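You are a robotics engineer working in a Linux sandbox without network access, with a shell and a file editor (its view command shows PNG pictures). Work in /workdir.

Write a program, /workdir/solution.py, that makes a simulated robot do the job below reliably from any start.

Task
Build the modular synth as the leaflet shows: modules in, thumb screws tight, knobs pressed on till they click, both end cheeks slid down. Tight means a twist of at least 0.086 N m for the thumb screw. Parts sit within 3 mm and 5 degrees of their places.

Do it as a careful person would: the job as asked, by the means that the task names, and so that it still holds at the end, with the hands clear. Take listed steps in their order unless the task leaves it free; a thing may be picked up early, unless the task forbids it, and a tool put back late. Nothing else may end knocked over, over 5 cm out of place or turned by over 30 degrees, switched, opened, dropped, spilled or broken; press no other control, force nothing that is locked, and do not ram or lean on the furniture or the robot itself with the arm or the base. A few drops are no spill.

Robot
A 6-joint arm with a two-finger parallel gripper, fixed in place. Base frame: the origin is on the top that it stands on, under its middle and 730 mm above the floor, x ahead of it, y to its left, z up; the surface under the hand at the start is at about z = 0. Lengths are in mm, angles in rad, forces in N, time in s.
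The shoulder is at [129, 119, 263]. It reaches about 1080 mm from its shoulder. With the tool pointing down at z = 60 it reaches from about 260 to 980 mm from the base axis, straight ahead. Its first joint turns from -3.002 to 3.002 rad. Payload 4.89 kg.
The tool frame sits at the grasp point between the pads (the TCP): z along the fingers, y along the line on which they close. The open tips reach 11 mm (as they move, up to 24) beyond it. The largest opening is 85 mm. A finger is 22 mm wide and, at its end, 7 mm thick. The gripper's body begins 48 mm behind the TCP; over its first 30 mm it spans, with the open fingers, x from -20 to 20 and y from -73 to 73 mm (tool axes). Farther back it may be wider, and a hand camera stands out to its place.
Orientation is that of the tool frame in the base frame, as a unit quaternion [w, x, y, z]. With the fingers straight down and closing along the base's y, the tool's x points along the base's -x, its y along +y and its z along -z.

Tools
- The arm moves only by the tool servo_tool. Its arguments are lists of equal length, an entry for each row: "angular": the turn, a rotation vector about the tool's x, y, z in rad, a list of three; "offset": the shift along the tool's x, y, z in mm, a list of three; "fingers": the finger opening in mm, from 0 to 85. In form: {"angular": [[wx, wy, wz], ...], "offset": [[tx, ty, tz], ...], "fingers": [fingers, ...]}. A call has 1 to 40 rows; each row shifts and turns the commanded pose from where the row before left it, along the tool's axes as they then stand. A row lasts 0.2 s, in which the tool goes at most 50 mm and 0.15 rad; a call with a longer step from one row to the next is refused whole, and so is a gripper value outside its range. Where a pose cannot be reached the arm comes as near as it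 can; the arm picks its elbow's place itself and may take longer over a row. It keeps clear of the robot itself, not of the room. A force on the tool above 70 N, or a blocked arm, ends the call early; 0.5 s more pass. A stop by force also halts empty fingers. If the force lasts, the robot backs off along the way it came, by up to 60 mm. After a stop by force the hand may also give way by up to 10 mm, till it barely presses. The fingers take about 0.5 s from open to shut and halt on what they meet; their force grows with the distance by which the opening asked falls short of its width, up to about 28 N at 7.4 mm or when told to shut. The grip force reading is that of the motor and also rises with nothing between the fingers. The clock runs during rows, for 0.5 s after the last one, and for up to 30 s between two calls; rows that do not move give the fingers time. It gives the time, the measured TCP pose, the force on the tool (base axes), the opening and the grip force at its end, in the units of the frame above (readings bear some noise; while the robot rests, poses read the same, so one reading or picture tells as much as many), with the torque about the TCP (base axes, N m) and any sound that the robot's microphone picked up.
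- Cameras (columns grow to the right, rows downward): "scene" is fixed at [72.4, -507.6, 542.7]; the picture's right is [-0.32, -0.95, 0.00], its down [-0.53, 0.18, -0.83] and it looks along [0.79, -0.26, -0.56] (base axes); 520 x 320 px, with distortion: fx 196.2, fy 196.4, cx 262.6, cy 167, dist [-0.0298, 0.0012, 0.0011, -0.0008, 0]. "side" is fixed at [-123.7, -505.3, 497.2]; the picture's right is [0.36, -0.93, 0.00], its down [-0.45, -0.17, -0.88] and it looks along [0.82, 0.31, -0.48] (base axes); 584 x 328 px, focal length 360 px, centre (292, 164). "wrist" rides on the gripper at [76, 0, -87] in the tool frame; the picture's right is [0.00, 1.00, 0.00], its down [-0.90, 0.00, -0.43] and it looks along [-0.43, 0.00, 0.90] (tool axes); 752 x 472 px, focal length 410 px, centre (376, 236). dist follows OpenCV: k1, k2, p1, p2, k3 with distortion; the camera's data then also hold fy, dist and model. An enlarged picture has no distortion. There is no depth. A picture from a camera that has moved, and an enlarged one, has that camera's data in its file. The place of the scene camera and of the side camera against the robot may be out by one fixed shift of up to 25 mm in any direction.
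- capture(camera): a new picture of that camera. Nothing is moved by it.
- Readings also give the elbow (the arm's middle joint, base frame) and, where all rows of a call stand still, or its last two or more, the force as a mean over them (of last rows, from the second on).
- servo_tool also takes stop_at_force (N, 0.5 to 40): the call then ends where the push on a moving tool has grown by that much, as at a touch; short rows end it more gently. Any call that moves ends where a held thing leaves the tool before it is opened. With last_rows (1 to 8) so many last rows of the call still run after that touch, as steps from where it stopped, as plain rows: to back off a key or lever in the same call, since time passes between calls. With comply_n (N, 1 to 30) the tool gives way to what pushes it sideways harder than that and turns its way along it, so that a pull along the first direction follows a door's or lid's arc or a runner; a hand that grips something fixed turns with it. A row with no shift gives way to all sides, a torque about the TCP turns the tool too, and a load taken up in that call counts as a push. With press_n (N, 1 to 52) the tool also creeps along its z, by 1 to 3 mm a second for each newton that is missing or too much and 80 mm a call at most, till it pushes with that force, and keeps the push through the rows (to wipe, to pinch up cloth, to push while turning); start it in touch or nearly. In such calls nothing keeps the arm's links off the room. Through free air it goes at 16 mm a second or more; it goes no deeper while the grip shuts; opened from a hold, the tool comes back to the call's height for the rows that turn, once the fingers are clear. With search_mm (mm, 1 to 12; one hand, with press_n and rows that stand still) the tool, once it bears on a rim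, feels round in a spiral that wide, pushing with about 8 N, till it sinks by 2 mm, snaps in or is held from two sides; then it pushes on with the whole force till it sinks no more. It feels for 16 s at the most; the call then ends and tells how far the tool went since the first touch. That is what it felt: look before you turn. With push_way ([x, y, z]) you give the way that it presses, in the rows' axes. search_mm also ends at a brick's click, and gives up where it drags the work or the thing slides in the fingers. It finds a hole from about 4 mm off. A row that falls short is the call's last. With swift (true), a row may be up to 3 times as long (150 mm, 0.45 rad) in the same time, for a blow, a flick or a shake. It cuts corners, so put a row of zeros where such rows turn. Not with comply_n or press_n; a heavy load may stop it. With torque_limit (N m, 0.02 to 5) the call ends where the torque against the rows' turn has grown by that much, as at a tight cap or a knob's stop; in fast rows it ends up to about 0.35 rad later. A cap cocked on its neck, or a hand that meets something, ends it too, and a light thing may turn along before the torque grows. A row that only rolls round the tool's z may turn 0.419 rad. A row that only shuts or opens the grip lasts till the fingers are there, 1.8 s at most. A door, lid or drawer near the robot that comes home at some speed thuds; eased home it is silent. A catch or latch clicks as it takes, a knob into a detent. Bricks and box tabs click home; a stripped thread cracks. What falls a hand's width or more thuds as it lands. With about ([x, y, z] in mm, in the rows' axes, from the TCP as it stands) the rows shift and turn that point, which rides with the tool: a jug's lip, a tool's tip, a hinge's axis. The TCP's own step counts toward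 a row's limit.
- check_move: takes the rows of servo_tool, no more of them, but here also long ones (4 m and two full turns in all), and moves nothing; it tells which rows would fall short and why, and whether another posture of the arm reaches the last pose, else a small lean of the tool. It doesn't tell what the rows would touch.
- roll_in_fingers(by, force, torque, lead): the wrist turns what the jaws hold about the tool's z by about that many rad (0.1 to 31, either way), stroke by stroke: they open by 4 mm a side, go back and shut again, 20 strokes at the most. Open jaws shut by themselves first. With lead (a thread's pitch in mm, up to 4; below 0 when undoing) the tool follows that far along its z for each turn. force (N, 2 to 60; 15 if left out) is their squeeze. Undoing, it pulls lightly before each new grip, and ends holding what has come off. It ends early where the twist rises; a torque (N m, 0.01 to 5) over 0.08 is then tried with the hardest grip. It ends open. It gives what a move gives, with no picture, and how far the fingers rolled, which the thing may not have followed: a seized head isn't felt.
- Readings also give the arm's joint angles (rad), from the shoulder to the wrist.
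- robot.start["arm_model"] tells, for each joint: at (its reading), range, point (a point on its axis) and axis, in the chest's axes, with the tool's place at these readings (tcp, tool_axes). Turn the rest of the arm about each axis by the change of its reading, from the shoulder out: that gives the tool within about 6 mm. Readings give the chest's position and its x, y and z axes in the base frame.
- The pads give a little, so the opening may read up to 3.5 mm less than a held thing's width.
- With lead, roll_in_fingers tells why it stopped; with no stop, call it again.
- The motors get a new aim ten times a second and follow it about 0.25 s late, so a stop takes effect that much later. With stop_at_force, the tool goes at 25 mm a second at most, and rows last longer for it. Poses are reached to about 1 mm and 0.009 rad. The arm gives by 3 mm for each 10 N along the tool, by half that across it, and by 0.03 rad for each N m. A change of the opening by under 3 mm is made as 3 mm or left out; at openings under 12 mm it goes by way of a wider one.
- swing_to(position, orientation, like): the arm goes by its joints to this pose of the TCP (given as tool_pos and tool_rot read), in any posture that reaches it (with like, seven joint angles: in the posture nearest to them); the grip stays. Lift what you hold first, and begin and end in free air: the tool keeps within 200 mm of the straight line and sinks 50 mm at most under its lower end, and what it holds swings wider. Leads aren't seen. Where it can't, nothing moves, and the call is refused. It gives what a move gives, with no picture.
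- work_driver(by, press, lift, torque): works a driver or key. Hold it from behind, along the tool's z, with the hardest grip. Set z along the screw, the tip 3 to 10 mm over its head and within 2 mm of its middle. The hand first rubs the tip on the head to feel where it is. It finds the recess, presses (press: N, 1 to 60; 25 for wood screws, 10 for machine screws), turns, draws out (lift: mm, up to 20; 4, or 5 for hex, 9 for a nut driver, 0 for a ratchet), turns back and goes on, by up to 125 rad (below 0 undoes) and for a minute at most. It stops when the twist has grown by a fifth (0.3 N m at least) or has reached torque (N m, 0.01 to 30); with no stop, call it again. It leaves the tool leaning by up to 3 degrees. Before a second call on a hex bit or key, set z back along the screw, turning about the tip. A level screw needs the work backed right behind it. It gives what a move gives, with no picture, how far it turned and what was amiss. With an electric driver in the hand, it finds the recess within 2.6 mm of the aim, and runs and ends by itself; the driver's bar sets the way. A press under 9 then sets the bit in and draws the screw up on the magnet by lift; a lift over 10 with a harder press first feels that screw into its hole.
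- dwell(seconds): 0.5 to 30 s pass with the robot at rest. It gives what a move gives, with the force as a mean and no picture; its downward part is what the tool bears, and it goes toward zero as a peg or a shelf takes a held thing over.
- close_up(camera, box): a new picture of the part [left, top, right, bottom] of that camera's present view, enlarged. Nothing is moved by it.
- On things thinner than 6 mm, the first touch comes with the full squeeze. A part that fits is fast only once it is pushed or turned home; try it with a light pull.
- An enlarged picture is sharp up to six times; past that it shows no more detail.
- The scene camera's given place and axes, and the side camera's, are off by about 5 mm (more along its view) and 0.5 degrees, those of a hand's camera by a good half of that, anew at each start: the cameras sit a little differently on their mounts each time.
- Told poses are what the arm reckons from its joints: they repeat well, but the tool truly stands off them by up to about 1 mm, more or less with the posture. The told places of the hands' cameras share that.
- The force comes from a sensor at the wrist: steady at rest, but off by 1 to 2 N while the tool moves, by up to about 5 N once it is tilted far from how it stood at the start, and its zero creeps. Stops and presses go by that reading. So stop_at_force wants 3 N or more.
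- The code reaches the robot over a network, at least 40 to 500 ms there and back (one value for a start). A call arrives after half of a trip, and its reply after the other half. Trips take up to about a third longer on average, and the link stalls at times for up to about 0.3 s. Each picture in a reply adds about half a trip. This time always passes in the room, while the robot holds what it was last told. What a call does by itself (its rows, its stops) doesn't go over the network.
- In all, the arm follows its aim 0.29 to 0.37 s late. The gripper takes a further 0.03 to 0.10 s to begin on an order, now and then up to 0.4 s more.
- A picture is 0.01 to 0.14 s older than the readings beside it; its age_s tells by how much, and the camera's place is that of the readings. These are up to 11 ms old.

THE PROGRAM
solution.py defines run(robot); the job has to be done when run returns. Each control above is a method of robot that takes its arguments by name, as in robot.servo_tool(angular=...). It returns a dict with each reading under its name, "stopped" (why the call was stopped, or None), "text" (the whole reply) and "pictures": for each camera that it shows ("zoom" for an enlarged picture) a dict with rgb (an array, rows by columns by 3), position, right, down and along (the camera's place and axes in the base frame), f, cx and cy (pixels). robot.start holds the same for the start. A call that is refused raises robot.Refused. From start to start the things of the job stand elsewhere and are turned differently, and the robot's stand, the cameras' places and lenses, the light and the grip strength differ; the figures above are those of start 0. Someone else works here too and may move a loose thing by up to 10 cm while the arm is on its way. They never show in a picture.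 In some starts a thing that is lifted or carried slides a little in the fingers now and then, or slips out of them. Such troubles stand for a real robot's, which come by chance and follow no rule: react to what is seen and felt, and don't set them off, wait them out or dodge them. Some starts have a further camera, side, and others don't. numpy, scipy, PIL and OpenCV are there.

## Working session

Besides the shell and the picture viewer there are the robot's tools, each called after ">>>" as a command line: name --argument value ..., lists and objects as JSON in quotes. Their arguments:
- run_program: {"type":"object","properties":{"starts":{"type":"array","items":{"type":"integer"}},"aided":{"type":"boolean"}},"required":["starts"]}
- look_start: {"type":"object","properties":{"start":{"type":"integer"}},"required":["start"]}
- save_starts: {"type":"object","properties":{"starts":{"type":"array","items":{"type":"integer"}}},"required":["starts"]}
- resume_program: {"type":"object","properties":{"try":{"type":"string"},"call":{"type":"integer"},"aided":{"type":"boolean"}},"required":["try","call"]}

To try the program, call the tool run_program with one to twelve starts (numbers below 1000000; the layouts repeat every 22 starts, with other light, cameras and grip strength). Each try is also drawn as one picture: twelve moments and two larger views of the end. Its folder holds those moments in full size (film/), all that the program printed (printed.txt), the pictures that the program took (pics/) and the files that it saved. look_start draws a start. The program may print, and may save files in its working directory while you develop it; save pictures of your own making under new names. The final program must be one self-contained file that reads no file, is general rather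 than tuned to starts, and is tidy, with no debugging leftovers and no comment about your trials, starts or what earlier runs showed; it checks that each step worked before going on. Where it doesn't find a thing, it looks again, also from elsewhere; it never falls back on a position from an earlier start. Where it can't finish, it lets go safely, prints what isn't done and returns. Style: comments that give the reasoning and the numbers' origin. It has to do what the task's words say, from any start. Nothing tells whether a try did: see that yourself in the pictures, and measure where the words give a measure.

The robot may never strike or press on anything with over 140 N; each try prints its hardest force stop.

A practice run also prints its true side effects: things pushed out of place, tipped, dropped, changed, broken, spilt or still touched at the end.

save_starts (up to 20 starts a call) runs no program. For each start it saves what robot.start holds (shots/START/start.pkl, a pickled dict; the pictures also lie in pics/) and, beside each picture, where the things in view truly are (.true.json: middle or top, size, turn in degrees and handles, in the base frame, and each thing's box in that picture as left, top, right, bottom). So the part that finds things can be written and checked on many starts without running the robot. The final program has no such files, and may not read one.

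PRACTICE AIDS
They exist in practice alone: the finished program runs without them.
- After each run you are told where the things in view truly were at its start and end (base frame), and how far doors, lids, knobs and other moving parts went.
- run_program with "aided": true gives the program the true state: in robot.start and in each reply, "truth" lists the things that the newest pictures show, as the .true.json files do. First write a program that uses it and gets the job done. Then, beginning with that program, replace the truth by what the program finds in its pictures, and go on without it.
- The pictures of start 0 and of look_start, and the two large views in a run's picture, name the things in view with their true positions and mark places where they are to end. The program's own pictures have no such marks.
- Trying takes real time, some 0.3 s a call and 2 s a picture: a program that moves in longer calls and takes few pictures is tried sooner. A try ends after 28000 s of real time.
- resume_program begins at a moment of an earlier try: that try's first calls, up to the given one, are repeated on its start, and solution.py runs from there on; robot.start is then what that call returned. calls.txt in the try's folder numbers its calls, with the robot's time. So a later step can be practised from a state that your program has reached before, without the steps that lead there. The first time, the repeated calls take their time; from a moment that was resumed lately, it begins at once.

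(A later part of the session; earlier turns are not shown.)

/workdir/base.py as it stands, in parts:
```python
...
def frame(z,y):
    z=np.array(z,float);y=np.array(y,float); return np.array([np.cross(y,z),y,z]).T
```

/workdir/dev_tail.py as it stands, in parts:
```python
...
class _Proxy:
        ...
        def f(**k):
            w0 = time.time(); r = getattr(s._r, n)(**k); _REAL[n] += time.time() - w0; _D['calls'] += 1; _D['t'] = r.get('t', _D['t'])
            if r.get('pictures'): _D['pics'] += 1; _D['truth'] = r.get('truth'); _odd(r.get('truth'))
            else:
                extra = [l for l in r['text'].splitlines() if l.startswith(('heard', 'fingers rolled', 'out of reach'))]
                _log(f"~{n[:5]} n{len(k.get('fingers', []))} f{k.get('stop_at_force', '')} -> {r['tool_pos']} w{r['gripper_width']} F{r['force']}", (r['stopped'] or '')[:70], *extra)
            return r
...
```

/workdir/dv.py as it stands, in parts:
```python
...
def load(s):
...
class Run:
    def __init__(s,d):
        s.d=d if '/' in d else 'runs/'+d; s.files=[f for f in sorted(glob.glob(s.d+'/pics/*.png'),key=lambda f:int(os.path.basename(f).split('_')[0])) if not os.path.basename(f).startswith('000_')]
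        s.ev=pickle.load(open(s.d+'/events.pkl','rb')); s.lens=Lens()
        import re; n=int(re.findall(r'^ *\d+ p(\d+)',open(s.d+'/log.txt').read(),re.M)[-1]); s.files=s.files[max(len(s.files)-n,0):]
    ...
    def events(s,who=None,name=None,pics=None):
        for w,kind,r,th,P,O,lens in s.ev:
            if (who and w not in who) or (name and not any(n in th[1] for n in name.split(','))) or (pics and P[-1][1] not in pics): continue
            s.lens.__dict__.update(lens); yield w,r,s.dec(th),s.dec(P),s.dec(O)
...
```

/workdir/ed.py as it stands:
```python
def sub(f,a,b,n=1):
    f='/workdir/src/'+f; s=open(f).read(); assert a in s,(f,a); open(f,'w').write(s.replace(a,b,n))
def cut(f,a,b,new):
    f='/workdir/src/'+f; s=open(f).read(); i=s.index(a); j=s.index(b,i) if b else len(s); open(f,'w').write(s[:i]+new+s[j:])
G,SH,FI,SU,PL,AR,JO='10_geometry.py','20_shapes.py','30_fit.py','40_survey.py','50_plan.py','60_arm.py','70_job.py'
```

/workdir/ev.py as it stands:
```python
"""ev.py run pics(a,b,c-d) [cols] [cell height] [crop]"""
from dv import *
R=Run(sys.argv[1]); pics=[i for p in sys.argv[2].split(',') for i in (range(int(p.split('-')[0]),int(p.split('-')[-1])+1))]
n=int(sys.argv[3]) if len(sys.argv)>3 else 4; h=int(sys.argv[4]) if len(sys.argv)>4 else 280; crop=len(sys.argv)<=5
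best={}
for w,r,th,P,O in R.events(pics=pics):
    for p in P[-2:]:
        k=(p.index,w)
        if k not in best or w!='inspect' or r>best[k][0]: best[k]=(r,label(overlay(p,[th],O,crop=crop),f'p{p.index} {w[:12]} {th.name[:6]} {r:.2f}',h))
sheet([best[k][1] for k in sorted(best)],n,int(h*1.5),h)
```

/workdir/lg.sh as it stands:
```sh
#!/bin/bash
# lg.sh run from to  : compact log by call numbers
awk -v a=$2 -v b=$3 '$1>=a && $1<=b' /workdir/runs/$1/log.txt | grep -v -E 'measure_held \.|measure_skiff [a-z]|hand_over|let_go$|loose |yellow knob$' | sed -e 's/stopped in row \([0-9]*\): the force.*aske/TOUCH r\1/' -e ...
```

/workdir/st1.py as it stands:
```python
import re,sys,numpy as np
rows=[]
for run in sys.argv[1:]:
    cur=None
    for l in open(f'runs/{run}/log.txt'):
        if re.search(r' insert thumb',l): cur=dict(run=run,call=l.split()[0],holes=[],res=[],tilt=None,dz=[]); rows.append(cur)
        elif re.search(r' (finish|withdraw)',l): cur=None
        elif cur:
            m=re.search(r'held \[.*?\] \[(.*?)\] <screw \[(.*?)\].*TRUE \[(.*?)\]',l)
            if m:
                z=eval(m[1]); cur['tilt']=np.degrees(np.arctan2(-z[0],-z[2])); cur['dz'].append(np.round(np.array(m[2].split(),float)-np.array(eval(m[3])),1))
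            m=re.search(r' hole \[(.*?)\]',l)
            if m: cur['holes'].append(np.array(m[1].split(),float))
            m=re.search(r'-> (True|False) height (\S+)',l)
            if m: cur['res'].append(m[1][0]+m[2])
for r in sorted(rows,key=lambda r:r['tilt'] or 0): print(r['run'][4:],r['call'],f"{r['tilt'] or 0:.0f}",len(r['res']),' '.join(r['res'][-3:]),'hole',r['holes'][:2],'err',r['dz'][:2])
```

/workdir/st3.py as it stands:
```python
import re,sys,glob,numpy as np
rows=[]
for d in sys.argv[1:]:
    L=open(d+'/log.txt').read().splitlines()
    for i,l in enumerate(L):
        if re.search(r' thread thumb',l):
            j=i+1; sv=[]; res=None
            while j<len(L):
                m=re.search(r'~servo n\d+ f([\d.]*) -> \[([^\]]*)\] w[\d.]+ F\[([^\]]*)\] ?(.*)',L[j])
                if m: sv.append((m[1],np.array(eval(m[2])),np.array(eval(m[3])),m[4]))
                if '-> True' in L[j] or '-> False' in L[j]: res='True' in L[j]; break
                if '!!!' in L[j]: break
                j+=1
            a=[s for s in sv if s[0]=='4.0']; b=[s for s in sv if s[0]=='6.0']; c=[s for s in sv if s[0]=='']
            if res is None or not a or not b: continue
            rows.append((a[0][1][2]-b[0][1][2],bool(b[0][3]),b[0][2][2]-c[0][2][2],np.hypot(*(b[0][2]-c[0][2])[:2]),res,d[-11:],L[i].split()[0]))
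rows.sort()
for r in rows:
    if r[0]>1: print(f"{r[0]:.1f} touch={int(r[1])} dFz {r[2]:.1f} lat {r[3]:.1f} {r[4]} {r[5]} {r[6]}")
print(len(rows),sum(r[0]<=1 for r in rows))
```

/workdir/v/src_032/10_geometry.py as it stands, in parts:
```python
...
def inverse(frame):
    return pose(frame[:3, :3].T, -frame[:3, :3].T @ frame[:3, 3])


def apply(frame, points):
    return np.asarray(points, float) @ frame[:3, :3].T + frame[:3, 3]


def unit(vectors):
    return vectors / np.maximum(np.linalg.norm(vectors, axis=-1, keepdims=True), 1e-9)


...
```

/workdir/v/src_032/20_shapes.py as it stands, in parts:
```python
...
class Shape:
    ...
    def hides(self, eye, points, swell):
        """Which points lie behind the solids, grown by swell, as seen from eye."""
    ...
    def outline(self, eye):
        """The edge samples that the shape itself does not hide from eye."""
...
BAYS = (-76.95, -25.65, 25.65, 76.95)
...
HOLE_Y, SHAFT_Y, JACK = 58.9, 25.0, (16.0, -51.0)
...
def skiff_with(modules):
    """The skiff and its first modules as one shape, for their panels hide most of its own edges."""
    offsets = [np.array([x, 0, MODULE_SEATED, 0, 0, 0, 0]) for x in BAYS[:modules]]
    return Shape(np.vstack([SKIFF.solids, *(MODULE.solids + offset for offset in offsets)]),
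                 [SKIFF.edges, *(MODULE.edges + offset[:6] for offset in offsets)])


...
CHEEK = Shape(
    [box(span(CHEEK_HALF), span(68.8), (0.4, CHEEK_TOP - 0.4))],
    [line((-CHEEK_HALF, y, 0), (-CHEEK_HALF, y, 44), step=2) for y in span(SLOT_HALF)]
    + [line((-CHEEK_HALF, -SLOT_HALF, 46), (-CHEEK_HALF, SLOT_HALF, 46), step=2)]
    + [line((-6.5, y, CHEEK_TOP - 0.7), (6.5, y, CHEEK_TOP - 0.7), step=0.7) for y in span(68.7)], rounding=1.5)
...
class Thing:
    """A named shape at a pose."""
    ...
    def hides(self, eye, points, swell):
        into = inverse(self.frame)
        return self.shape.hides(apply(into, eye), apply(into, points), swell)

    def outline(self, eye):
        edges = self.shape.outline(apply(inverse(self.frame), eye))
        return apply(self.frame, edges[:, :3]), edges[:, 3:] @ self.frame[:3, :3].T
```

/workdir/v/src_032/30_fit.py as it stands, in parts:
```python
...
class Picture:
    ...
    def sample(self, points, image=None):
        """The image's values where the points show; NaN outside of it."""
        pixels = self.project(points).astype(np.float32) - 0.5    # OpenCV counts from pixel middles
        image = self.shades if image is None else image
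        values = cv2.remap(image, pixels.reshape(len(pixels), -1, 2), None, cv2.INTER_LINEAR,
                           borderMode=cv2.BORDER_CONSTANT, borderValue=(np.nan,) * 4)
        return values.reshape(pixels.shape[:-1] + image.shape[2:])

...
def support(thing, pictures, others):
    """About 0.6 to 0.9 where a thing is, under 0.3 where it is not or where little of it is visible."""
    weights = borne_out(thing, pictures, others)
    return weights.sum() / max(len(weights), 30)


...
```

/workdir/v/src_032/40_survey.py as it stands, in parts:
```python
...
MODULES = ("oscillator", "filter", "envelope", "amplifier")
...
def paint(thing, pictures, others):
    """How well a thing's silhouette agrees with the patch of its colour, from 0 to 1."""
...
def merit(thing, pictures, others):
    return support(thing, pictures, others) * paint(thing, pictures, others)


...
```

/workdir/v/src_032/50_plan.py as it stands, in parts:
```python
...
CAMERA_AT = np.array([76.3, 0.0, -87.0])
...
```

```bash
cd /workdir && ./py ev.py 032_start97 158,159,160,171,172,183,184,246,247 3 300 nocrop && cat src/30_fit.py
```

```text
# ------------------------------------------------------------------------------------------------
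# Measuring: a shape's edges are laid on the edges in pictures
# ------------------------------------------------------------------------------------------------

class Lens:
    """What all pictures share: the camera's error on its mount, and the table's colour as it shows."""

    def __init__(self):
        self.error, self.table = np.eye(4), np.zeros(3)


class Picture:
    def __init__(self, data, lens, tool, opening, carried=None):
        axes = Rotation.from_matrix(np.array([data["right"], data["down"], data["along"]]).T).as_matrix()
        self.told, self.lens, self.tool = pose(axes, data["position"]), lens, tool
        self.focal, self.centre = data["f"], np.array([data["cx"], data["cy"]])
        self.size = np.array(data["rgb"].shape[1::-1])
        # In logarithms, dim light and a colour cast are only offsets. The 10 tames the grain in black.
        self.shades = np.log(cv2.GaussianBlur(data["rgb"].astype(np.float32), (0, 0), 0.7) + 10)
        # What rides with the camera and blocks its view.
        self.blinds = [Thing("fingers", hand_at(round(opening)).fingers, tool)] + [carried] * (carried is not None)

    @property
    def camera(self):
        return self.told @ self.lens.error

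    @property
    def eye(self):
        return self.camera[:3, 3]

    def of_carried(self):
        """The same picture, for measuring what the hand carries rather than what lies behind it."""
        picture = copy.copy(self)
        picture.blinds = self.blinds[:1]
        return picture

    def project(self, points):
        local = apply(inverse(self.camera), points)
        return self.centre + self.focal * local[..., :2] / np.maximum(local[..., 2:], 1e-3)

    def ground(self):
        """For each pixel, the point of the table's plane that it shows."""
        columns, rows = ((np.arange(size) + 0.5 - centre) / self.focal for size, centre in zip(self.size, self.centre))
        rays = np.dstack([*np.meshgrid(columns, rows), np.ones(self.size[::-1])]) @ self.camera[:3, :3].T
        return self.eye - rays * self.eye[2] / np.minimum(rays[..., 2:], -1e-6)

    def sample(self, points, image=None):
        """The image's values where the points show; NaN outside of it."""
        pixels = self.project(points).astype(np.float32) - 0.5    # OpenCV counts from pixel middles
        image = self.shades if image is None else image
        values = cv2.remap(image, pixels.reshape(len(pixels), -1, 2), None, cv2.INTER_LINEAR,
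                           borderMode=cv2.BORDER_CONSTANT, borderValue=(np.nan,) * 4)
        return values.reshape(pixels.shape[:-1] + image.shape[2:])

    def tints(self):
        """Red over green, blue over green, and brightness."""
        mixing = np.array([[1, -1, 0], [0, -1, 1], [1 / 3] * 3], np.float32)
        return cv2.GaussianBlur(self.shades, (0, 0), 0.8) @ mixing.T

    def likeness(self, colour, points=None):
        """From 1 where a pixel, or a point, has the colour to 0 where it is well beyond its spread."""
        tints = self.tints if points is None else self.sample(points, self.tints)
        middle, spread = np.float32(self.lens.table + colour[0]), np.float32(colour[1])
        return 1 / (1 + (((tints - middle) / spread) ** 2).sum(axis=-1) ** 3)

    def silhouette(self, thing, margin):
        """A mask of the pixels that a thing covers, grown by margin pixels."""
        mask = np.zeros(self.size[::-1], np.uint8)
        for index, half in enumerate(thing.shape.halves):
            points = apply(thing.frame, thing.shape.skin(index, min(half.max() / 2, 20)))
            points = points[(points - self.eye) @ self.camera[:3, 2] > 20]
            if len(points):
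                cv2.fillConvexPoly(mask, cv2.convexHull(np.int32(self.project(points))), 1)
        return cv2.dilate(mask, np.ones((2 * margin + 1,) * 2, np.uint8)) > 0

    def shows(self, points, thing, others):
        """Which points on or near a thing are within the picture and not behind anything else."""
        pixels = self.project(points)
        seen = ((pixels > 3) & (pixels < self.size - 3)).all(axis=1)
        for blind in self.blinds:
            seen[seen] = ~blind.hides(self.eye, points[seen], 0.6)
        seen[seen] = in_sight(self.eye, points[seen], thing, others)
        return seen


def in_sight(eye, points, thing, others):
    seen, sight = np.ones(len(points), bool), unit(thing.middle - eye)
    for other in others:
        offset = other.middle - eye
        if offset @ offset - (offset @ sight) ** 2 < (other.shape.radius + thing.shape.radius) ** 2:
            seen[seen] = ~other.hides(eye, points[seen], -0.25)
    return seen


class Trace:
    """What one picture shows across each visible bit of a thing's edges, within reach mm of them."""

    def __init__(self, thing, picture, others, reach):
        points, along = thing.outline(picture.eye)
        across = np.cross(unit(points - picture.eye), along)
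        keep = picture.shows(points, thing, others) & (np.linalg.norm(across, axis=1) > 0.25)
        self.picture, self.points, self.across = picture, points[keep], unit(across[keep])
        pixel = np.linalg.norm(thing.middle - picture.eye) / picture.focal
        # An edge is found to under a pixel; the shapes themselves are true to about 0.15 mm.
        self.noise = max(0.6 * pixel, 0.15)
        step = max(0.7 * pixel, 0.08)
        self.steps = np.arange(-int(reach / step) - 3, int(reach / step) + 4) * step
        self.peaks = self.places = np.zeros((0, len(self.steps)))
        if keep.any():
            lines = self.points[:, None] + self.steps[:, None] * self.across[:, None]
            shades = np.mean([picture.sample(lines + pixel * aside * along[keep, None]) for aside in (-1.5, 0, 1.5)], 0)
            # An edge is judged in logarithms, but placed in plain values: in logarithms, blur would
            # shift it to its dark side.
            slope, plain = (np.nan_to_num(np.linalg.norm(np.gradient(values, axis=1), axis=2)) * pixel / step
                            for values in (shades, np.exp(shades)))
            before, after = np.roll(plain, 1, axis=1), np.roll(plain, -1, axis=1)
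            is_peak = (plain > before) & (plain >= after)
            is_peak[:, [0, 1, -2, -1]] = False
            # Grain and soft shadows stay under 0.02 a pixel; the faintest true edges have about 0.04.
            self.peaks = is_peak * slope ** 4 / (slope ** 4 + 0.035 ** 4) * (1 - 0.3 / (1 + 8 * slope))
            bend = np.where(is_peak, 4 * plain - 2 * (before + after), np.inf)
            self.places = self.steps + step * (after - before) / bend

    def score(self, moves, blur):
        """How much edge lies under the samples for each row of moves, which shifts each one across."""
        nearness = np.exp(-0.5 * ((self.steps[:, None] - self.steps) / max(blur, self.noise)) ** 2)
        spread = (self.peaks[:, None] * nearness).max(axis=2)
        index = np.rint((moves - self.steps[0]) / (self.steps[1] - self.steps[0])).astype(int)
        inside = (index >= 0) & (index < len(self.steps))
        return (spread[np.arange(len(spread)), index * inside] * inside).sum(axis=1)

    def nearest(self, moves, blur):
        """For each sample, shifted across by its move: where the best edge near it is, and its weight."""
        weights = self.peaks * np.exp(-0.5 * ((self.places - moves[:, None]) / blur) ** 2)
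        chosen = np.arange(len(weights)), weights.argmax(axis=1)
        return self.places[chosen], weights[chosen]


def twisted(frame, pivot, twist):
    """A pose shifted by twist[:3] and turned about the pivot by twist[3:], in the base's axes."""
    return shift(pivot + twist[:3]) @ turn(twist[3:]) @ shift(-pivot) @ frame


def twists_along(frame, shifts, turns):
    """Six twists: shifts along a frame's axes and turns about them, of the given sizes."""
    return np.kron(np.eye(2), frame[:3, :3].T) * np.r_[shifts, turns][:, None]


def settle(traces, slopes, start):
    """Least squares on the nearest edges, from start. Each unknown is expected within about 1."""
    unknowns = start
    for blur in (3.0, 2.5, 2.0, 1.5, 1.5):
        matrix, vector = np.eye(len(start)), np.zeros(len(start))
        for trace, slope in zip(traces, slopes):
            places, weights = trace.nearest(slope @ unknowns, blur * trace.noise)
            # Neighbouring samples share their errors, so ten of them count as one.
            weighted = slope.T * weights / trace.noise ** 2 / 10
            matrix, vector = matrix + weighted @ slope, vector + weighted @ places
        unknowns = np.linalg.solve(matrix, vector)
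    return unknowns


def borne_out(thing, pictures, others):
    """For each visible bit of a thing's edges, from 0 to 1: how clearly a picture shows it there."""
    traces = [Trace(thing, picture, others, 1.0) for picture in pictures]
    return np.concatenate([trace.nearest(np.zeros(len(trace.points)), 2 * trace.noise)[1] for trace in traces])


def support(thing, pictures, others):
    """About 0.6 to 0.9 where a thing is, under 0.3 where it is not or where little of it is visible."""
    weights = borne_out(thing, pictures, others)
    return weights.sum() / max(len(weights), 30)


def fit(thing, pictures, others, twists, pivot=None, reach=6.0):
    """The thing moved to where its edges match best.

    It may move along each of the twists by up to its length, which shifts edges by about reach.
    The first three are searched on a grid, coarse and then fine, and then all are settled.
    """
    pivot, twists = thing.middle if pivot is None else pivot, np.array(twists)
    searched = min(3, len(twists))
    grid = np.stack(np.meshgrid(*[np.linspace(-1, 1, 13)] * searched), axis=-1).reshape(-1, searched)
    for scale in (1.0, 0.3, 0.0):
        traces = [Trace(thing, picture, others, max(1.6 * reach * scale, 1.5)) for picture in pictures]
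        traces = [trace for trace in traces if len(trace.points)]
        if not traces:
            break
        slopes = [np.c_[trace.across, np.cross(trace.points - pivot, trace.across)] @ twists.T for trace in traces]
        unknowns = np.zeros(len(twists))
        if scale:
            scores = sum(trace.score(scale * grid @ slope[:, :searched].T, scale * reach / 7)
                         for trace, slope in zip(traces, slopes))
            # Among equal matches, the least move wins.
            unknowns[:searched] = scale * grid[np.argmax(scores * (1 - 0.02 * (grid ** 2).sum(axis=1)))]
        if scale < 1:
            unknowns = settle(traces, slopes, unknowns)
        thing = thing.at(twisted(thing.frame, pivot, unknowns @ twists))
    return thing


def fit_resting(thing, pictures, others, reach=6.0):
    """Fit a thing that can only slide and spin on what it rests on."""
    twists = [[reach, 0, 0, 0, 0, 0], [0, reach, 0, 0, 0, 0]]
    if not thing.shape.flanks or abs(thing.frame[2, 2]) < 0.9:
        twists.append([0, 0, 0, 0, 0, min(reach / thing.shape.radius, 0.35)])
    return fit(thing, pictures, others, twists, reach=reach)


def fit_held(thing, picture, pads):
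    """Fit a thing between the pads, which leave it free only to slide and to swing about their middle.

    One view tells depth poorly. So the thing is taken to sit as it did unless a slide fits clearly
    better, and to slide only up or down, as its weight or a touch would move it.
    """
    closing = picture.tool[:3, 1]
    ahead = unit(np.cross(closing, Z))
    axes = pose(np.c_[ahead, closing, np.cross(ahead, closing)])
    x, y, z, *abouts = twists_along(axes, (1.2, 1.0, 1.0), (0.006, 0.02, 0.006))

    def rated(guess):
        seen = fit(guess, [picture], [], [x, y, z, *abouts], pads, reach=2)
        return support(seen, [picture], []), seen

    # Each step of swing moves the far end by about 3 mm. A slide of over 7 mm would have dropped it.
    step = np.r_[0, 0, 0, 3 / thing.shape.radius * closing]
    swung = [thing.at(twisted(thing.frame, pads, turns * step)) for turns in range(-2, 3)]
    stayed = rated(thing)
    slid = best(rated(fit(guess, [picture], [], [x, 7 * z, step, y / 2], pads)) for guess in swung)
    return slid if slid[0] > stayed[0] + 0.06 else stayed


def calibrate(lens, skiff, pictures):
    """Find the camera's error on its mount from several views of the skiff, which is returned refitted.

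    The error is the same in the camera's axes for all views, while the skiff's is the same in the
    base's axes. Turning and tilting the hand between the views tells the two apart, and the camera's
    roll shows in views that have the skiff far to one side.
    """
    views = []
    for picture in pictures:
        # Each view alone first: the skiff as it seems to stand there is where its edges are to be sought.
        seeming = fit(skiff, [picture], [], twists_along(picture.camera, (12, 12, 12), (0.01,) * 3), reach=12)
        if support(seeming, [picture], []) > 0.7:
            trace, into = Trace(seeming, picture, [], 1.5), inverse(picture.camera)
            places, weights = trace.nearest(np.zeros(len(trace.points)), 2 * trace.noise)
            views.append((picture.told, apply(inverse(seeming.frame), trace.points),
                          apply(into, trace.points + places[:, None] * trace.across),
                          trace.across @ into[:3, :3].T * np.sqrt(weights[:, None] / 10) / trace.noise))
    # The expected sizes of the twists: the task gives the camera's, the table is within a millimetre of
    # z = 0, and the arm adds a small error of its own to each view.
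    sizes = np.array([[4, 4, 4, 0.005, 0.005, 0.005], [20, 20, 0.5, 0.001, 0.001, 0.1],
                      *[[0.4, 0.4, 0.4, 0.001, 0.001, 0.001]] * len(views)])

    def poses(unknowns):
        error, *twists = unknowns.reshape(-1, 6) * sizes
        frame = twisted(skiff.frame, skiff.middle, twists[0])
        return shift(error[:3]) @ turn(error[3:]), frame, [twisted(frame, skiff.middle, twist) for twist in twists[1:]]

    def misses(unknowns):
        error, _, frames = poses(unknowns)
        rows = [((apply(inverse(told @ error) @ frame, model) - seen) * across).sum(axis=1)
                for frame, (told, model, seen, across) in zip(frames, views)]
        return np.concatenate([*rows, unknowns])

    lens.error, frame, _ = poses(optimize.least_squares(misses, np.zeros(sizes.size)).x)
    return skiff.at(frame)
```

View /workdir/v/a.png

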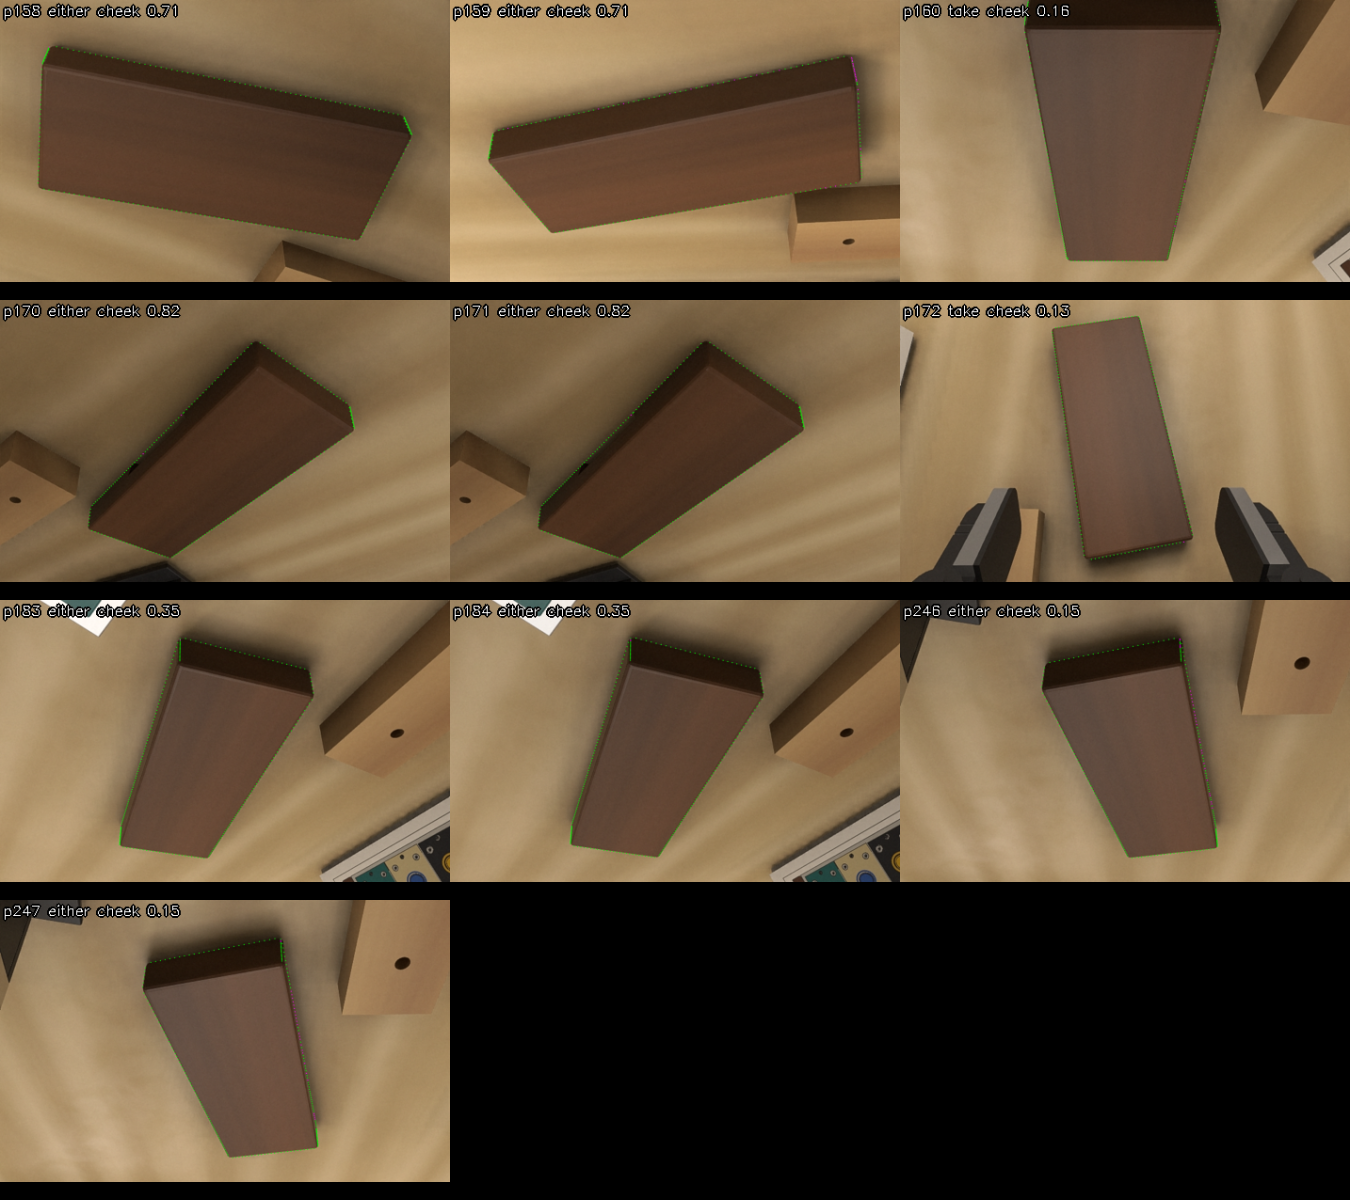

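```bash
cd /workdir && cat > /tmp/q.py <<'E'
from dv import *
R=Run('032_start97')
for w,r,th,P,O in R.events(pics=[159,160,171,172,184,247]):
    if w not in('either','take'): continue
    p=P[-1]; pts=apply(th.frame,[(8*np.sign(th.frame[2,0]),y,z) for y in range(-60,61,10) for z in range(8,50,8)])
    t=p.sample(pts,p.tints)-p.lens.table
    print(p.index,w,f'{r:.2f} sup {support(th,[p],O):.2f} paint {paint(th,[p],O):.2f}',np.nanpercentile(t,[10,50,90],axis=0).round(2).tolist())
E
./py /tmp/q.py; cat > /tmp/q2.py <<'E'
from dv import *
import glob,re
rows=[]
for d in sorted(glob.glob('runs/02[4-9]_start*')+glob.glob('runs/03[012]_start*')):
    try: R=Run(d[5:])
    except Exception as e: continue
    for w,r,th,P,O in R.events(who=['take']):
        if r<0.33: rows.append((r,support(th,P,O),th.name,d[5:],P[-1].index,th.stage))
rows.sort()
for r in rows: print(*[f'{x:.2f}' if isinstance(x,float) else x for x in r])
E
timeout 550 ./py /tmp/q2.py
```

```text
159 either 0.71 sup 0.70 paint 0.72 [[0.15, -0.05, -0.28], [0.17, -0.02, -0.2], [0.19, 0.01, -0.13]]
160 take 0.16 sup 0.79 paint 0.21 [[0.05, 0.06, -0.15], [0.09, 0.09, -0.13], [0.12, 0.13, -0.1]]
171 either 0.82 sup 0.89 paint 0.92 [[0.17, -0.08, -0.6], [0.19, -0.05, -0.55], [0.21, -0.01, -0.5]]
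172 take 0.13 sup 0.86 paint 0.15 [[0.04, 0.08, -0.18], [0.07, 0.11, -0.04], [0.1, 0.13, 0.0]]
184 either 0.35 sup 0.79 paint 0.43 [[0.08, 0.03, -0.26], [0.11, 0.06, -0.22], [0.14, 0.1, -0.18]]
247 either 0.15 sup 0.72 paint 0.21 [[0.05, 0.07, -0.1], [0.08, 0.1, -0.07], [0.12, 0.15, -0.06]]
0.00 0.05 screw 032_start95 54 0
0.00 0.10 screw 024_start40 52 0
0.12 0.82 cheek 032_start97 235 2
0.12 0.81 cheek 032_start97 222 2
0.13 0.86 cheek 032_start97 172 2
0.13 0.85 cheek 032_start97 197 2
0.16 0.80 cheek 032_start97 210 2
0.16 0.29 filter 029_start66 135 1
0.16 0.79 cheek 032_start97 160 2
0.17 0.19 oscillator 029_start62 96 2
0.17 0.80 cheek 032_start97 260 2
0.24 0.51 screw 030_start74 81 0
0.24 0.87 cheek 029_start63 176 2
0.27 0.79 cheek 030_start69 171 0
0.29 0.76 cheek 032_start100 140 0
0.29 0.85 filter 031_start83 47 0
0.29 0.85 cheek 030_start78 191 0
0.31 0.81 cheek 030_start75 135 0
0.32 0.61 cheek 029_start58 162 2
0.32 0.86 cheek 032_start101 194 0
0.33 0.86 cheek 032_start101 181 0
```

```bash
cd /workdir && cat > /tmp/e.py <<'E'
from ed import *
sub(SU,'''    return support(thing, pictures, others) * paint(thing, pictures, others)
''','''    """Edges and colour together. Gloss can wash out a cheek's colour, but nothing else has its outline."""
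    edges = support(thing, pictures, others)
    return max(edges * paint(thing, pictures, others), 2.5 * (edges - 0.57) * (thing.shape is CHEEK))
''')
E
./py /tmp/e.py; ./py st1.py 032_start129 032_start107 032_start85 | cut -c1-200; ./py st3.py runs/032_start129 | awk '{printf "%s(%s) ", $1,$9}'; echo; ./lg.sh 032_start129 108 135 190 | grep -v 'support\|fit_held' | head -50
```

```text
start107 203 37 1 T4.0 hole [array([-0.3, -0.2, -0.3])] err [array([ 0.2,  0.2, -0.6]), array([-0.1,  0.4, -0.1])]
start85 235 37 1 T3.9 hole [array([ 0.1,  0.5, -0.7])] err [array([-0.9,  0.1, -0.8]), array([-0.8,  0.2, -0.8])]
start129 301 37 1 T4.1 hole [array([ 0.1, -0.2, -0.3])] err [array([-0.2,  0.2, -0.1]), array([-0.4, -0.6,  0. ])]
start85 160 38 1 T4.4 hole [array([-0.3, -0.9, -0.1])] err [array([-0.5, -1.3, -0.7]), array([-0.2, -1.7, -0.2])]
start107 121 38 1 T4.3 hole [array([-0.3, -1.2,  0.2])] err [array([-0.3,  0.2,  0.2]), array([-0.3, -1.4,  0.4])]
start107 159 38 2 F15.3 T4.4 hole [array([-0.1, -1. ,  0.1]), array([-0.2, -1. ,  0.3])] err [array([ 0.4, -0.4, -0.3]), array([ 0.3, -1.5,  0.3])]
start85 262 45 1 T5.3 hole [array([ 0.3,  0.3, -0.2])] err [array([-0.7, -0.1, -0.4]), array([-0.2,  0. , -0.3])]
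start129 582 46 11 F14.8 F15.2 T5.5 hole [array([ 0.4,  0.2, -0. ]), array([ 0.3, -0. , -0. ])] err [array([-0.3, -0.9,  0.3]), array([ 0. , -0.4,  0.2])]
start107 230 46 1 T5.2 hole [array([-0.1, -0.2, -0.3])] err [array([-0.4,  0.5, -0.6]), array([0.1, 0. , 0. ])]
start129 476 46 12 F14.5 F14.4 F15.4 hole [array([ 0.3, -0. , -0.1]), array([0.1, 0. , 0. ])] err [array([ 0.3, -1.5, -0.3]), array([-0.1, -0.3,  0.1])]
start85 289 46 2 F14.9 T5.5 hole [array([-0.1,  0.2, -0.2]), array([-0.3,  0.4, -0.3])] err [array([ 0.1, -0.4, -0.4]), array([-0.9,  0.6, -0.3])]
start129 432 46 2 F14.9 T5.9 hole [array([-1.6, -0.3, -0. ]), array([-1.7, -0.4,  0. ])] err [array([-0.1,  0.1,  0.1]), array([-0.3, -0.1,  0.3])]
start129 328 46 12 F11.8 F14.6 F14.5 hole [array([-0.6,  0.6, -0.1]), array([-1. ,  0.9,  0. ])] err [array([ 0.7, -1.6, -0.4]), array([-0.6, -0.7,  0.2])]
start129 121 50 12 F14.5 F13.9 F14.0 hole [array([ 0.4, -0.9, -0.6]), array([ 0.5, -1.3, -0.6])] err [array([ 0.8, -1.4, -0.1]), array([ 0.9, -0.8, -0.3])]
start129 227 50 7 F14.1 F14.2 T4.8 hole [array([ 1.4, -1.3, -0.5]), array([ 0.5, -1.6, -0.6])] err [array([ 1. , -1.3, -0.2]), array([ 0.8, -2.4, -0.2])]
1.2(514) 1.4(372) 1.7(259) 1.9(484) 2.0(229) 2.0(177) 2.0(354) 2.1(608) 2.1(235) 2.1(253) 2.5(153) 2.7(478) 2.9(584) 2.9(602) 3.1(348) 3.2(336) 3.2(330) 3.3(147) 3.3(384) 3.4(526) 3.5(141) 3.5(342) 3.5(496) 4.2(440) 4.6(644) 4.7(265) 5.7(303) 57() 
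 108 p41 247 ~servo n19 f4.0 -> [379.3, -64.0, 24.2] w40.0 F[0.1, 0.5, 3.3] 
 109 p41 249 ~servo n3 f -> [379.3, -64.0, 24.2] w24.0 F[-0.2, 0.2, 3.4] 
 110 p41 252 ~servo n9 f -> [379.3, -63.7, 107.6] w24.0 F[0.1, 0.9, 2.9] 
 110 p41 252 put_down .
 111 p41 259 ~servo n34 f -> [859.7, -207.7, 54.6] w24.0 F[-3.3, -2.9, -1.2] 
 112 p41 263 ~servo n18 f4.0 -> [859.7, -208.6, 24.9] w24.0 F[-3.4, -3.4, 0.4] stopped in row 18: the force on the tool changed by as much as was ask
 113 p41 265 ~servo n3 f -> [859.7, -208.5, 24.8] w32.8 F[-3.6, -3.1, -0.8] 
 114 p41 267 ~servo n7 f -> [859.7, -208.3, 94.9] w32.8 F[-4.1, -3.0, -1.2] 
 114 p41 267 inspect <screw [ 864.7 -217.2 7.9] yaw -149.3 z[-0.86, -0.51, 0.0]>
 115 p41 272 ~servo n22 f -> [877.4, -220.1, 160.0] w85.1 F[0.0, 0.0, 0.1] 
 116 p42 272 best_of 0.62 screw
 116 p42 272 best_of 0.37 screw
 116 p42 272 best_of 0.62 screw
 116 p42 272 best_of 0.36 screw
 116 p42 272 -> True <screw [ 864.2 -215.8 7.9] yaw -148.3 z[-0.85, -0.53, 0.0]> TRUE [864.0, -215.0, 8.0] yaw 126.0 tilt 91
 116 p42 272 take <screw [ 864.2 -215.8 7.9] yaw -148.3 z[-0.85, -0.53, 0.0]> grasp(tilt 45 w16 o32 askew False)
 117 p42 280 ~servo n24 f -> [821.3, -242.0, 104.3] w32.3 F[-0.5, -0.3, -0.1] 
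 118 p43 280 merit 0.59 in take
 119 p43 284 ~servo n19 f4.0 -> [849.8, -224.8, 25.8] w32.3 F[-1.7, -0.5, 0.5] 
 120 p43 286 ~servo n3 f -> [849.8, -224.8, 25.7] w16.1 F[-1.8, -0.5, 0.5] 
 121 p43 288 ~servo n9 f -> [849.2, -224.9, 108.0] w16.1 F[-1.0, -0.6, -0.2] 
 121 p43 288 insert thumb screw of the oscillator
 122 p43 293 ~servo n20 f -> [634.1, -350.6, 123.7] w16.1 F[-3.1, -2.2, -1.7] 
 123 p44 293 held [ 8.4 -0.1 33.5] [-0.761, 0.002, -0.649] <screw [ 647.8 -363.4 105.9] yaw -42.5 z[0.06, -0.05, 1.0]> TRUE [647.0, -362.0, 106.0] yaw 157.0 tilt 1
 123 p44 293 refit thumb screw of the oscillator .
 123 p44 293 skiff <skiff [ 569.7 -307.8 26.3] yaw -177.7> seat <screw [ 648.9 -363.6 56.3] yaw -177.7>
 123 p44 293 thread thumb screw of the oscillator .
 124 p44 296 ~servo n5 f8.0 -> [627.3, -349.8, 86.4] w16.1 F[-3.4, -2.2, -1.6] 
 125 p44 298 ~servo n9 f4.0 -> [627.4, -349.9, 82.0] w16.1 F[-2.9, -2.6, 0.1] TOUCH r6
 125 p44 298 measure_hole thumb screw of the oscillator
 126 p45 298 held [ 9. 0.3 33. ] [-0.763, 0.002, -0.646] <screw [ 641.9 -362.8 65.7] yaw -42.5> TRUE [641.0, -362.0, 66.0] yaw 157.0 tilt 4
 126 p45 298 hole [ 0.4 -0.9 -0.6]
 127 p45 300 ~servo n4 f -> [634.4, -351.7, 84.6] w16.1 F[-2.8, -2.2, -1.8] 
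 128 p45 302 ~servo n7 f6.0 -> [635.1, -351.7, 81.9] w16.1 F[-3.0, -2.3, -0.7] TOUCH r6
 129 p45 303 ~servo n3 f -> [634.9, -351.7, 86.6] w16.1 F[-3.3, -2.8, -1.6] 
 129 p45 303 -> False height 14.0
 129 p45 303 thread thumb screw of the oscillator .
 130 p45 305 ~servo n2 f8.0 -> [627.2, -350.6, 87.8] w16.1 F[-3.8, -1.6, -1.9] 
 131 p45 307 ~servo n9 f4.0 -> [627.2, -350.7, 82.0] w16.1 F[-3.3, -2.7, -0.1] TOUCH r7
 131 p45 307 measure_hole thumb screw of the oscillator
 132 p46 307 held [ 8.9 -0.3 33.2] [-0.764, 0.001, -0.645] <screw [ 641.5 -364.2 65.7] yaw -42.5> TRUE [641.0, -363.0, 66.0] yaw 158.0 tilt 4
 132 p46 307 hole [ 0.5 -1.3 -0.6]
 133 p46 309 ~servo n4 f -> [635.1, -351.6, 84.7] w16.1 F[-4.0, -1.5, -1.5] 
 134 p46 311 ~servo n7 f6.0 -> [635.2, -351.3, 81.9] w16.1 F[-3.2, -3.2, -0.6] TOUCH r6
 135 p46 312 ~servo n3 f -> [635.1, -351.4, 86.7] w16.1 F[-3.5, -2.4, -1.9] 
 135 p46 312 -> False height 14.1
 135 p46 312 thread thumb screw of the oscillator .
```

```bash
cd /workdir && cat > /tmp/q.py <<'E'
import re,glob,numpy as np
rows=[]
for d in sorted(glob.glob('runs/029_start*')+glob.glob('runs/03[012]_start*')):
    L=open(d+'/log.txt').read().splitlines()
    for i,l in enumerate(L):
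        if re.search(r' insert thumb',l):
            n=0;f=None;h=None;ok=None
            for x in L[i+1:]:
                if re.search(r' (finish|withdraw)',x): break
                m=re.search(r'fit_held (\S+) moved (\S+) (\S+)deg',x)
                if m and f is None: f=m.groups()
                m=re.search(r' p(\d+) .*held \[.*?\] \[(.*?)\] <screw .*tilt (\d+)',x)
                if m and h is None: z=eval(m[2]); h=(m[1],round(np.degrees(np.arctan2(-z[0],-z[2]))),int(m[3]))
                m=re.search(r'-> (True|False) height',x)
                if m: n+=1; ok=m[1]
            if f and h: rows.append((float(f[2]),d[5:],h,f,n,ok))
rows.sort(reverse=True)
for r in rows[:22]: print(r)
import collections
for a in ((30,41),(41,47),(47,60)):
    s=[r for r in rows if a[0]<=r[2][1]<a[1] and r[4]]; print(a,len(s),sorted(collections.Counter(r[4] for r in s).items()))
E
./py /tmp/q.py; ./py ev.py 032_start129 44,45,46 3 300
```

```text
(22.6, '032_start95', ('121', 13, 25), ('0.82', '5.7', '22.6'), 2, 'True')
(6.9, '030_start74', ('74', 43, 6), ('0.85', '1.1', '6.9'), 2, 'True')
(5.5, '031_start85', ('69', 51, 2), ('0.77', '1.9', '5.5'), 12, 'False')
(5.3, '032_start129', ('69', 50, 1), ('0.83', '1.0', '5.3'), 7, 'True')
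(5.0, '029_start58', ('46', 50, 6), ('0.86', '1.2', '5.0'), 0, None)
(4.9, '031_start82', ('106', 50, 1), ('0.82', '2.9', '4.9'), 1, 'True')
(4.8, '029_start63', ('44', 50, 1), ('0.82', '2.4', '4.8'), 1, 'True')
(4.8, '029_start61', ('62', 50, 1), ('0.83', '0.8', '4.8'), 10, 'False')
(4.5, '032_start129', ('44', 50, 1), ('0.80', '0.5', '4.5'), 12, 'False')
(4.4, '031_start82', ('57', 49, 1), ('0.86', '2.7', '4.4'), 12, 'False')
(4.3, '029_start61', ('117', 49, 1), ('0.84', '2.1', '4.3'), 10, 'False')
(4.0, '029_start61', ('140', 49, 1), ('0.88', '0.9', '4.0'), 10, 'False')
(3.8, '031_start83', ('103', 40, 6), ('0.83', '1.8', '3.8'), 1, 'True')
(3.8, '031_start82', ('81', 49, 2), ('0.80', '2.6', '3.8'), 12, 'False')
(3.8, '030_start79', ('53', 40, 2), ('0.75', '2.1', '3.8'), 2, 'True')
(2.8, '029_start65', ('53', 3, 0), ('0.85', '1.7', '2.8'), 3, 'True')
(2.5, '031_start86', ('42', 38, 2), ('0.86', '2.0', '2.5'), 1, 'True')
(2.1, '031_start90', ('68', 38, 1), ('0.83', '1.7', '2.1'), 2, 'True')
(1.9, '029_start57', ('51', 38, 1), ('0.80', '1.8', '1.9'), 7, 'True')
(1.7, '030_start78', ('74', 34, 2), ('0.81', '4.2', '1.7'), 1, 'True')
(1.6, '029_start64', ('67', 38, 2), ('0.85', '1.7', '1.6'), 1, 'True')
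(1.6, '029_start57', ('75', 38, 1), ('0.84', '1.6', '1.6'), 2, 'True')
(30, 41) 123 [(1, 106), (2, 11), (3, 3), (5, 1), (7, 1), (12, 1)]
(41, 47) 51 [(1, 32), (2, 9), (3, 1), (4, 4), (7, 1), (10, 1), (11, 1), (12, 2)]
(47, 60) 10 [(1, 2), (7, 1), (10, 3), (12, 4)]
```

View /workdir/v/a.png

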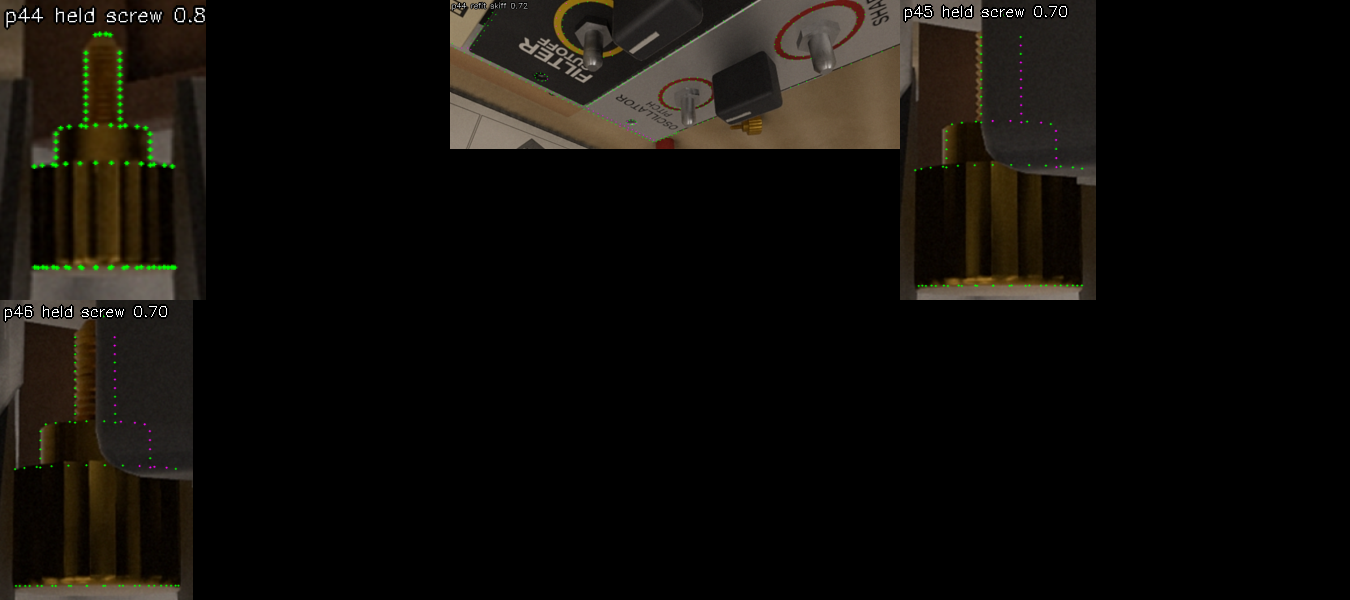

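```bash
cd /workdir && cat > /tmp/q.py <<'E'
from dv import *
import re
rows=[]
for d in sorted(glob.glob('runs/029_start*')+glob.glob('runs/03[012]_start*')):
    L=open(d+'/log.txt').read().splitlines(); R=None
    ev=pickle.load(open(d+'/events.pkl','rb'))
    for i,l in enumerate(L):
        m=re.search(r' insert thumb screw of the (\w+)',l)
        if m:
            bay=MODULES.index(m[1]); n=0; H=[]; ok=None; f=None
            for x in L[i+1:]:
                if re.search(r' (finish|withdraw)',x): break
                m=re.search(r'fit_held (\S+) moved (\S+) (\S+)deg',x)
                if m and f is None: f=float(m[3])
                m=re.search(r' p(\d+) .*held \[.*?\] \[(.*?)\] <screw .*tilt (\d+)',x)
                if m: z=eval(m[2]); H.append((int(m[1]),round(np.degrees(np.arctan2(-z[0],-z[2])))))
                m=re.search(r'-> (True|False) height',x)
                if m: n+=1; ok=m[1]
            if len(H)<2 or not n: continue
            sk=[e for e in ev if e[0]=='refit' and e[4][-1][1]==H[0][0]][0][3]; A=Thing('s',skiff_with(4),sk[3])
            e=[e for e in ev if e[0]=='held' and e[4][-1][1]==H[1][0]][0]; eye=apply(e[4][-1][2],CAMERA_AT)
            vis=[1-A.hides(eye,apply(A.frame,[(BAYS[bay]+s+a,HOLE_Y+b,55) for a,b in ((0,0),(2.5,0),(-2.5,0),(0,2.5),(0,-2.5))]),0).mean() for s in (0,7)]
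            loc=apply(inverse(A.frame),eye)-(BAYS[bay],HOLE_Y,54)
            rows.append((H[0][1],n,ok,f,vis,round(np.degrees(np.arctan2(loc[1],loc[0]))),round(np.degrees(np.arcsin(unit(loc)[2]))),d[5:],H[1][0]))
rows.sort(key=lambda r:(r[0]>41,r[1]))
for r in rows:
    if r[0]>41 or r[1]>1: print(r[0],r[1],r[2][0],r[3],np.round(r[4],1),*r[5:])
print([(np.round(r[4],1).tolist(),r[5]) for r in rows if r[0]<=41 and r[1]==1 and min(r[4])<1])
E
./py /tmp/q.py
```

```text
38 2 T 1.6 [1. 1.] 87 22 029_start57 76
36 2 T 0.3 [1. 1.] 87 24 030_start69 108
37 2 T 1.3 [1.  0.2] -102 22 030_start75 54
40 2 T 3.8 [1. 1.] 86 20 030_start79 54
36 2 T 0.3 [1. 1.] 14 22 030_start80 85
37 2 T 1.2 [1. 1.] 72 23 031_start83 120
38 2 T 2.1 [1. 1.] 86 22 031_start90 69
37 2 T 1.5 [1.  0.2] -102 22 031_start91 63
37 2 T 1.3 [1. 1.] 87 23 032_start100 70
37 2 T 1.1 [1. 1.] 87 22 032_start107 54
13 2 T 22.6 [1. 1.] 86 45 032_start95 122
37 2 T 0.6 [1. 1.] 88 23 032_start97 77
37 3 T 0.7 [1. 1.] 29 21 029_start58 60
3 3 T 2.8 [1. 1.] -30 54 029_start65 54
36 3 T 0.4 [1. 1.] 87 22 032_start93 63
36 3 T 0.5 [1. 1.] 88 24 032_start95 67
-1 3 T 0.9 [1. 1.] -100 60 032_start97 45
36 5 T 0.5 [1. 1.] 88 23 032_start93 74
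38 7 T 1.9 [1. 1.] 87 21 029_start57 52
37 12 F 1.5 [1.  0.2] -102 21 030_start69 75
50 1 T 4.8 [0. 0.] -43 10 029_start63 45
46 1 T 0.9 [0. 0.] -43 14 029_start63 105
46 1 T 0.5 [1. 1.] -57 14 029_start63 112
46 1 T 0.6 [1. 1.] 87 15 029_start64 43
46 1 T 0.7 [1. 1.] 87 15 029_start64 59
45 1 T 0.4 [1. 1.] 86 16 029_start65 65
45 1 T 0.4 [1. 1.] 87 15 029_start65 74
45 1 T 0.5 [1. 1.] 87 15 029_start65 83
45 1 T 0.1 [1. 1.] 87 15 029_start67 47
45 1 T 0.5 [1. 1.] 87 15 029_start67 54
45 1 T 0.3 [1. 1.] 87 15 029_start68 51
45 1 T 0.3 [1. 1.] 87 15 029_start68 58
45 1 T 0.3 [1. 1.] 87 15 030_start71 63
46 1 T 0.9 [0. 0.] -43 14 030_start73 51
46 1 T 0.8 [1. 1.] 87 15 030_start74 66
45 1 T 0.3 [1. 1.] 87 16 030_start76 122
46 1 T 1.0 [1. 1.] 87 14 031_start81 43
50 1 T 4.9 [1.  0.2] -102 10 031_start82 107
45 1 T 0.3 [1. 1.] 87 16 031_start82 116
45 1 T 0.4 [1. 1.] 87 15 031_start82 125
45 1 T 0.3 [1. 1.] 87 15 031_start82 134
45 1 T 0.5 [1. 1.] 87 15 031_start85 45
46 1 T 1.0 [0. 0.] -43 15 031_start85 54
45 1 T 0.6 [1. 1.] -57 15 031_start85 63
45 1 T 0.4 [1. 1.] 86 16 031_start88 64
45 1 T 0.1 [1. 1.] 87 16 031_start88 73
46 1 T 0.8 [1. 1.] 86 14 031_start90 60
46 1 T 0.6 [1. 1.] -57 14 032_start107 71
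45 1 T 0.3 [1. 1.] -57 15 032_start85 88
46 1 T 0.9 [1. 1.] 88 15 032_start93 45
45 1 T 0.6 [1. 1.] 87 15 032_start96 52
46 1 T 0.6 [1. 1.] 87 15 032_start98 86
45 1 T 0.3 [1. 1.] 87 17 032_start98 115
45 1 T 0.3 [1. 1.] 87 15 032_start99 62
46 2 T 0.8 [1. 1.] 15 14 029_start58 87
45 2 T 0.5 [1. 1.] 87 16 029_start67 70
43 2 T 6.9 [1. 1.] 87 17 030_start74 75
45 2 T 0.5 [1. 1.] 87 15 031_start84 45
46 2 T 0.7 [1. 1.] 87 15 031_start89 57
46 2 T 0.8 [0. 0.] -44 15 032_start129 116
46 2 T 0.8 [1. 1.] -57 14 032_start85 95
46 2 T 0.9 [1.  0.2] -102 15 032_start97 56
46 2 T 0.6 [1. 1.] 87 16 032_start98 95
45 3 T 0.3 [1. 1.] 88 16 032_start97 66
46 4 T 1.0 [0. 0.] -43 14 030_start73 72
46 4 T 0.6 [1. 1.] -43 14 030_start73 84
46 4 T 0.6 [1. 1.] 14 13 030_start80 54
45 4 T 0.3 [1. 1.] 87 15 031_start88 52
45 7 T 0.2 [1. 1.] 14 14 030_start80 64
50 7 T 5.3 [0. 0.] -43 10 032_start129 70
50 10 F 4.8 [1. 1.] 43 10 029_start61 63
49 10 F 4.3 [1. 1.] 43 10 029_start61 118
49 10 F 4.0 [1. 1.] 43 11 029_start61 141
45 10 F 0.4 [0. 0.] -43 14 029_start63 82
46 11 T 0.7 [1. 1.] -57 15 032_start129 151
49 12 F 4.4 [1. 0.] -101 10 031_start82 58
49 12 F 3.8 [1.  0.2] -102 11 031_start82 82
51 12 F 5.5 [1. 1.] -58 9 031_start85 70
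50 12 F 4.5 [0. 0.] -43 10 032_start129 45
46 12 F 1.3 [0. 0.] -43 13 032_start129 92
46 12 F 0.6 [1. 1.] -57 15 032_start129 126
[([0.2, 1.0], -86), ([0.2, 1.0], -87), ([1.0, 0.2], -102), ([0.2, 1.0], -86), ([0.2, 1.0], -87)]
```

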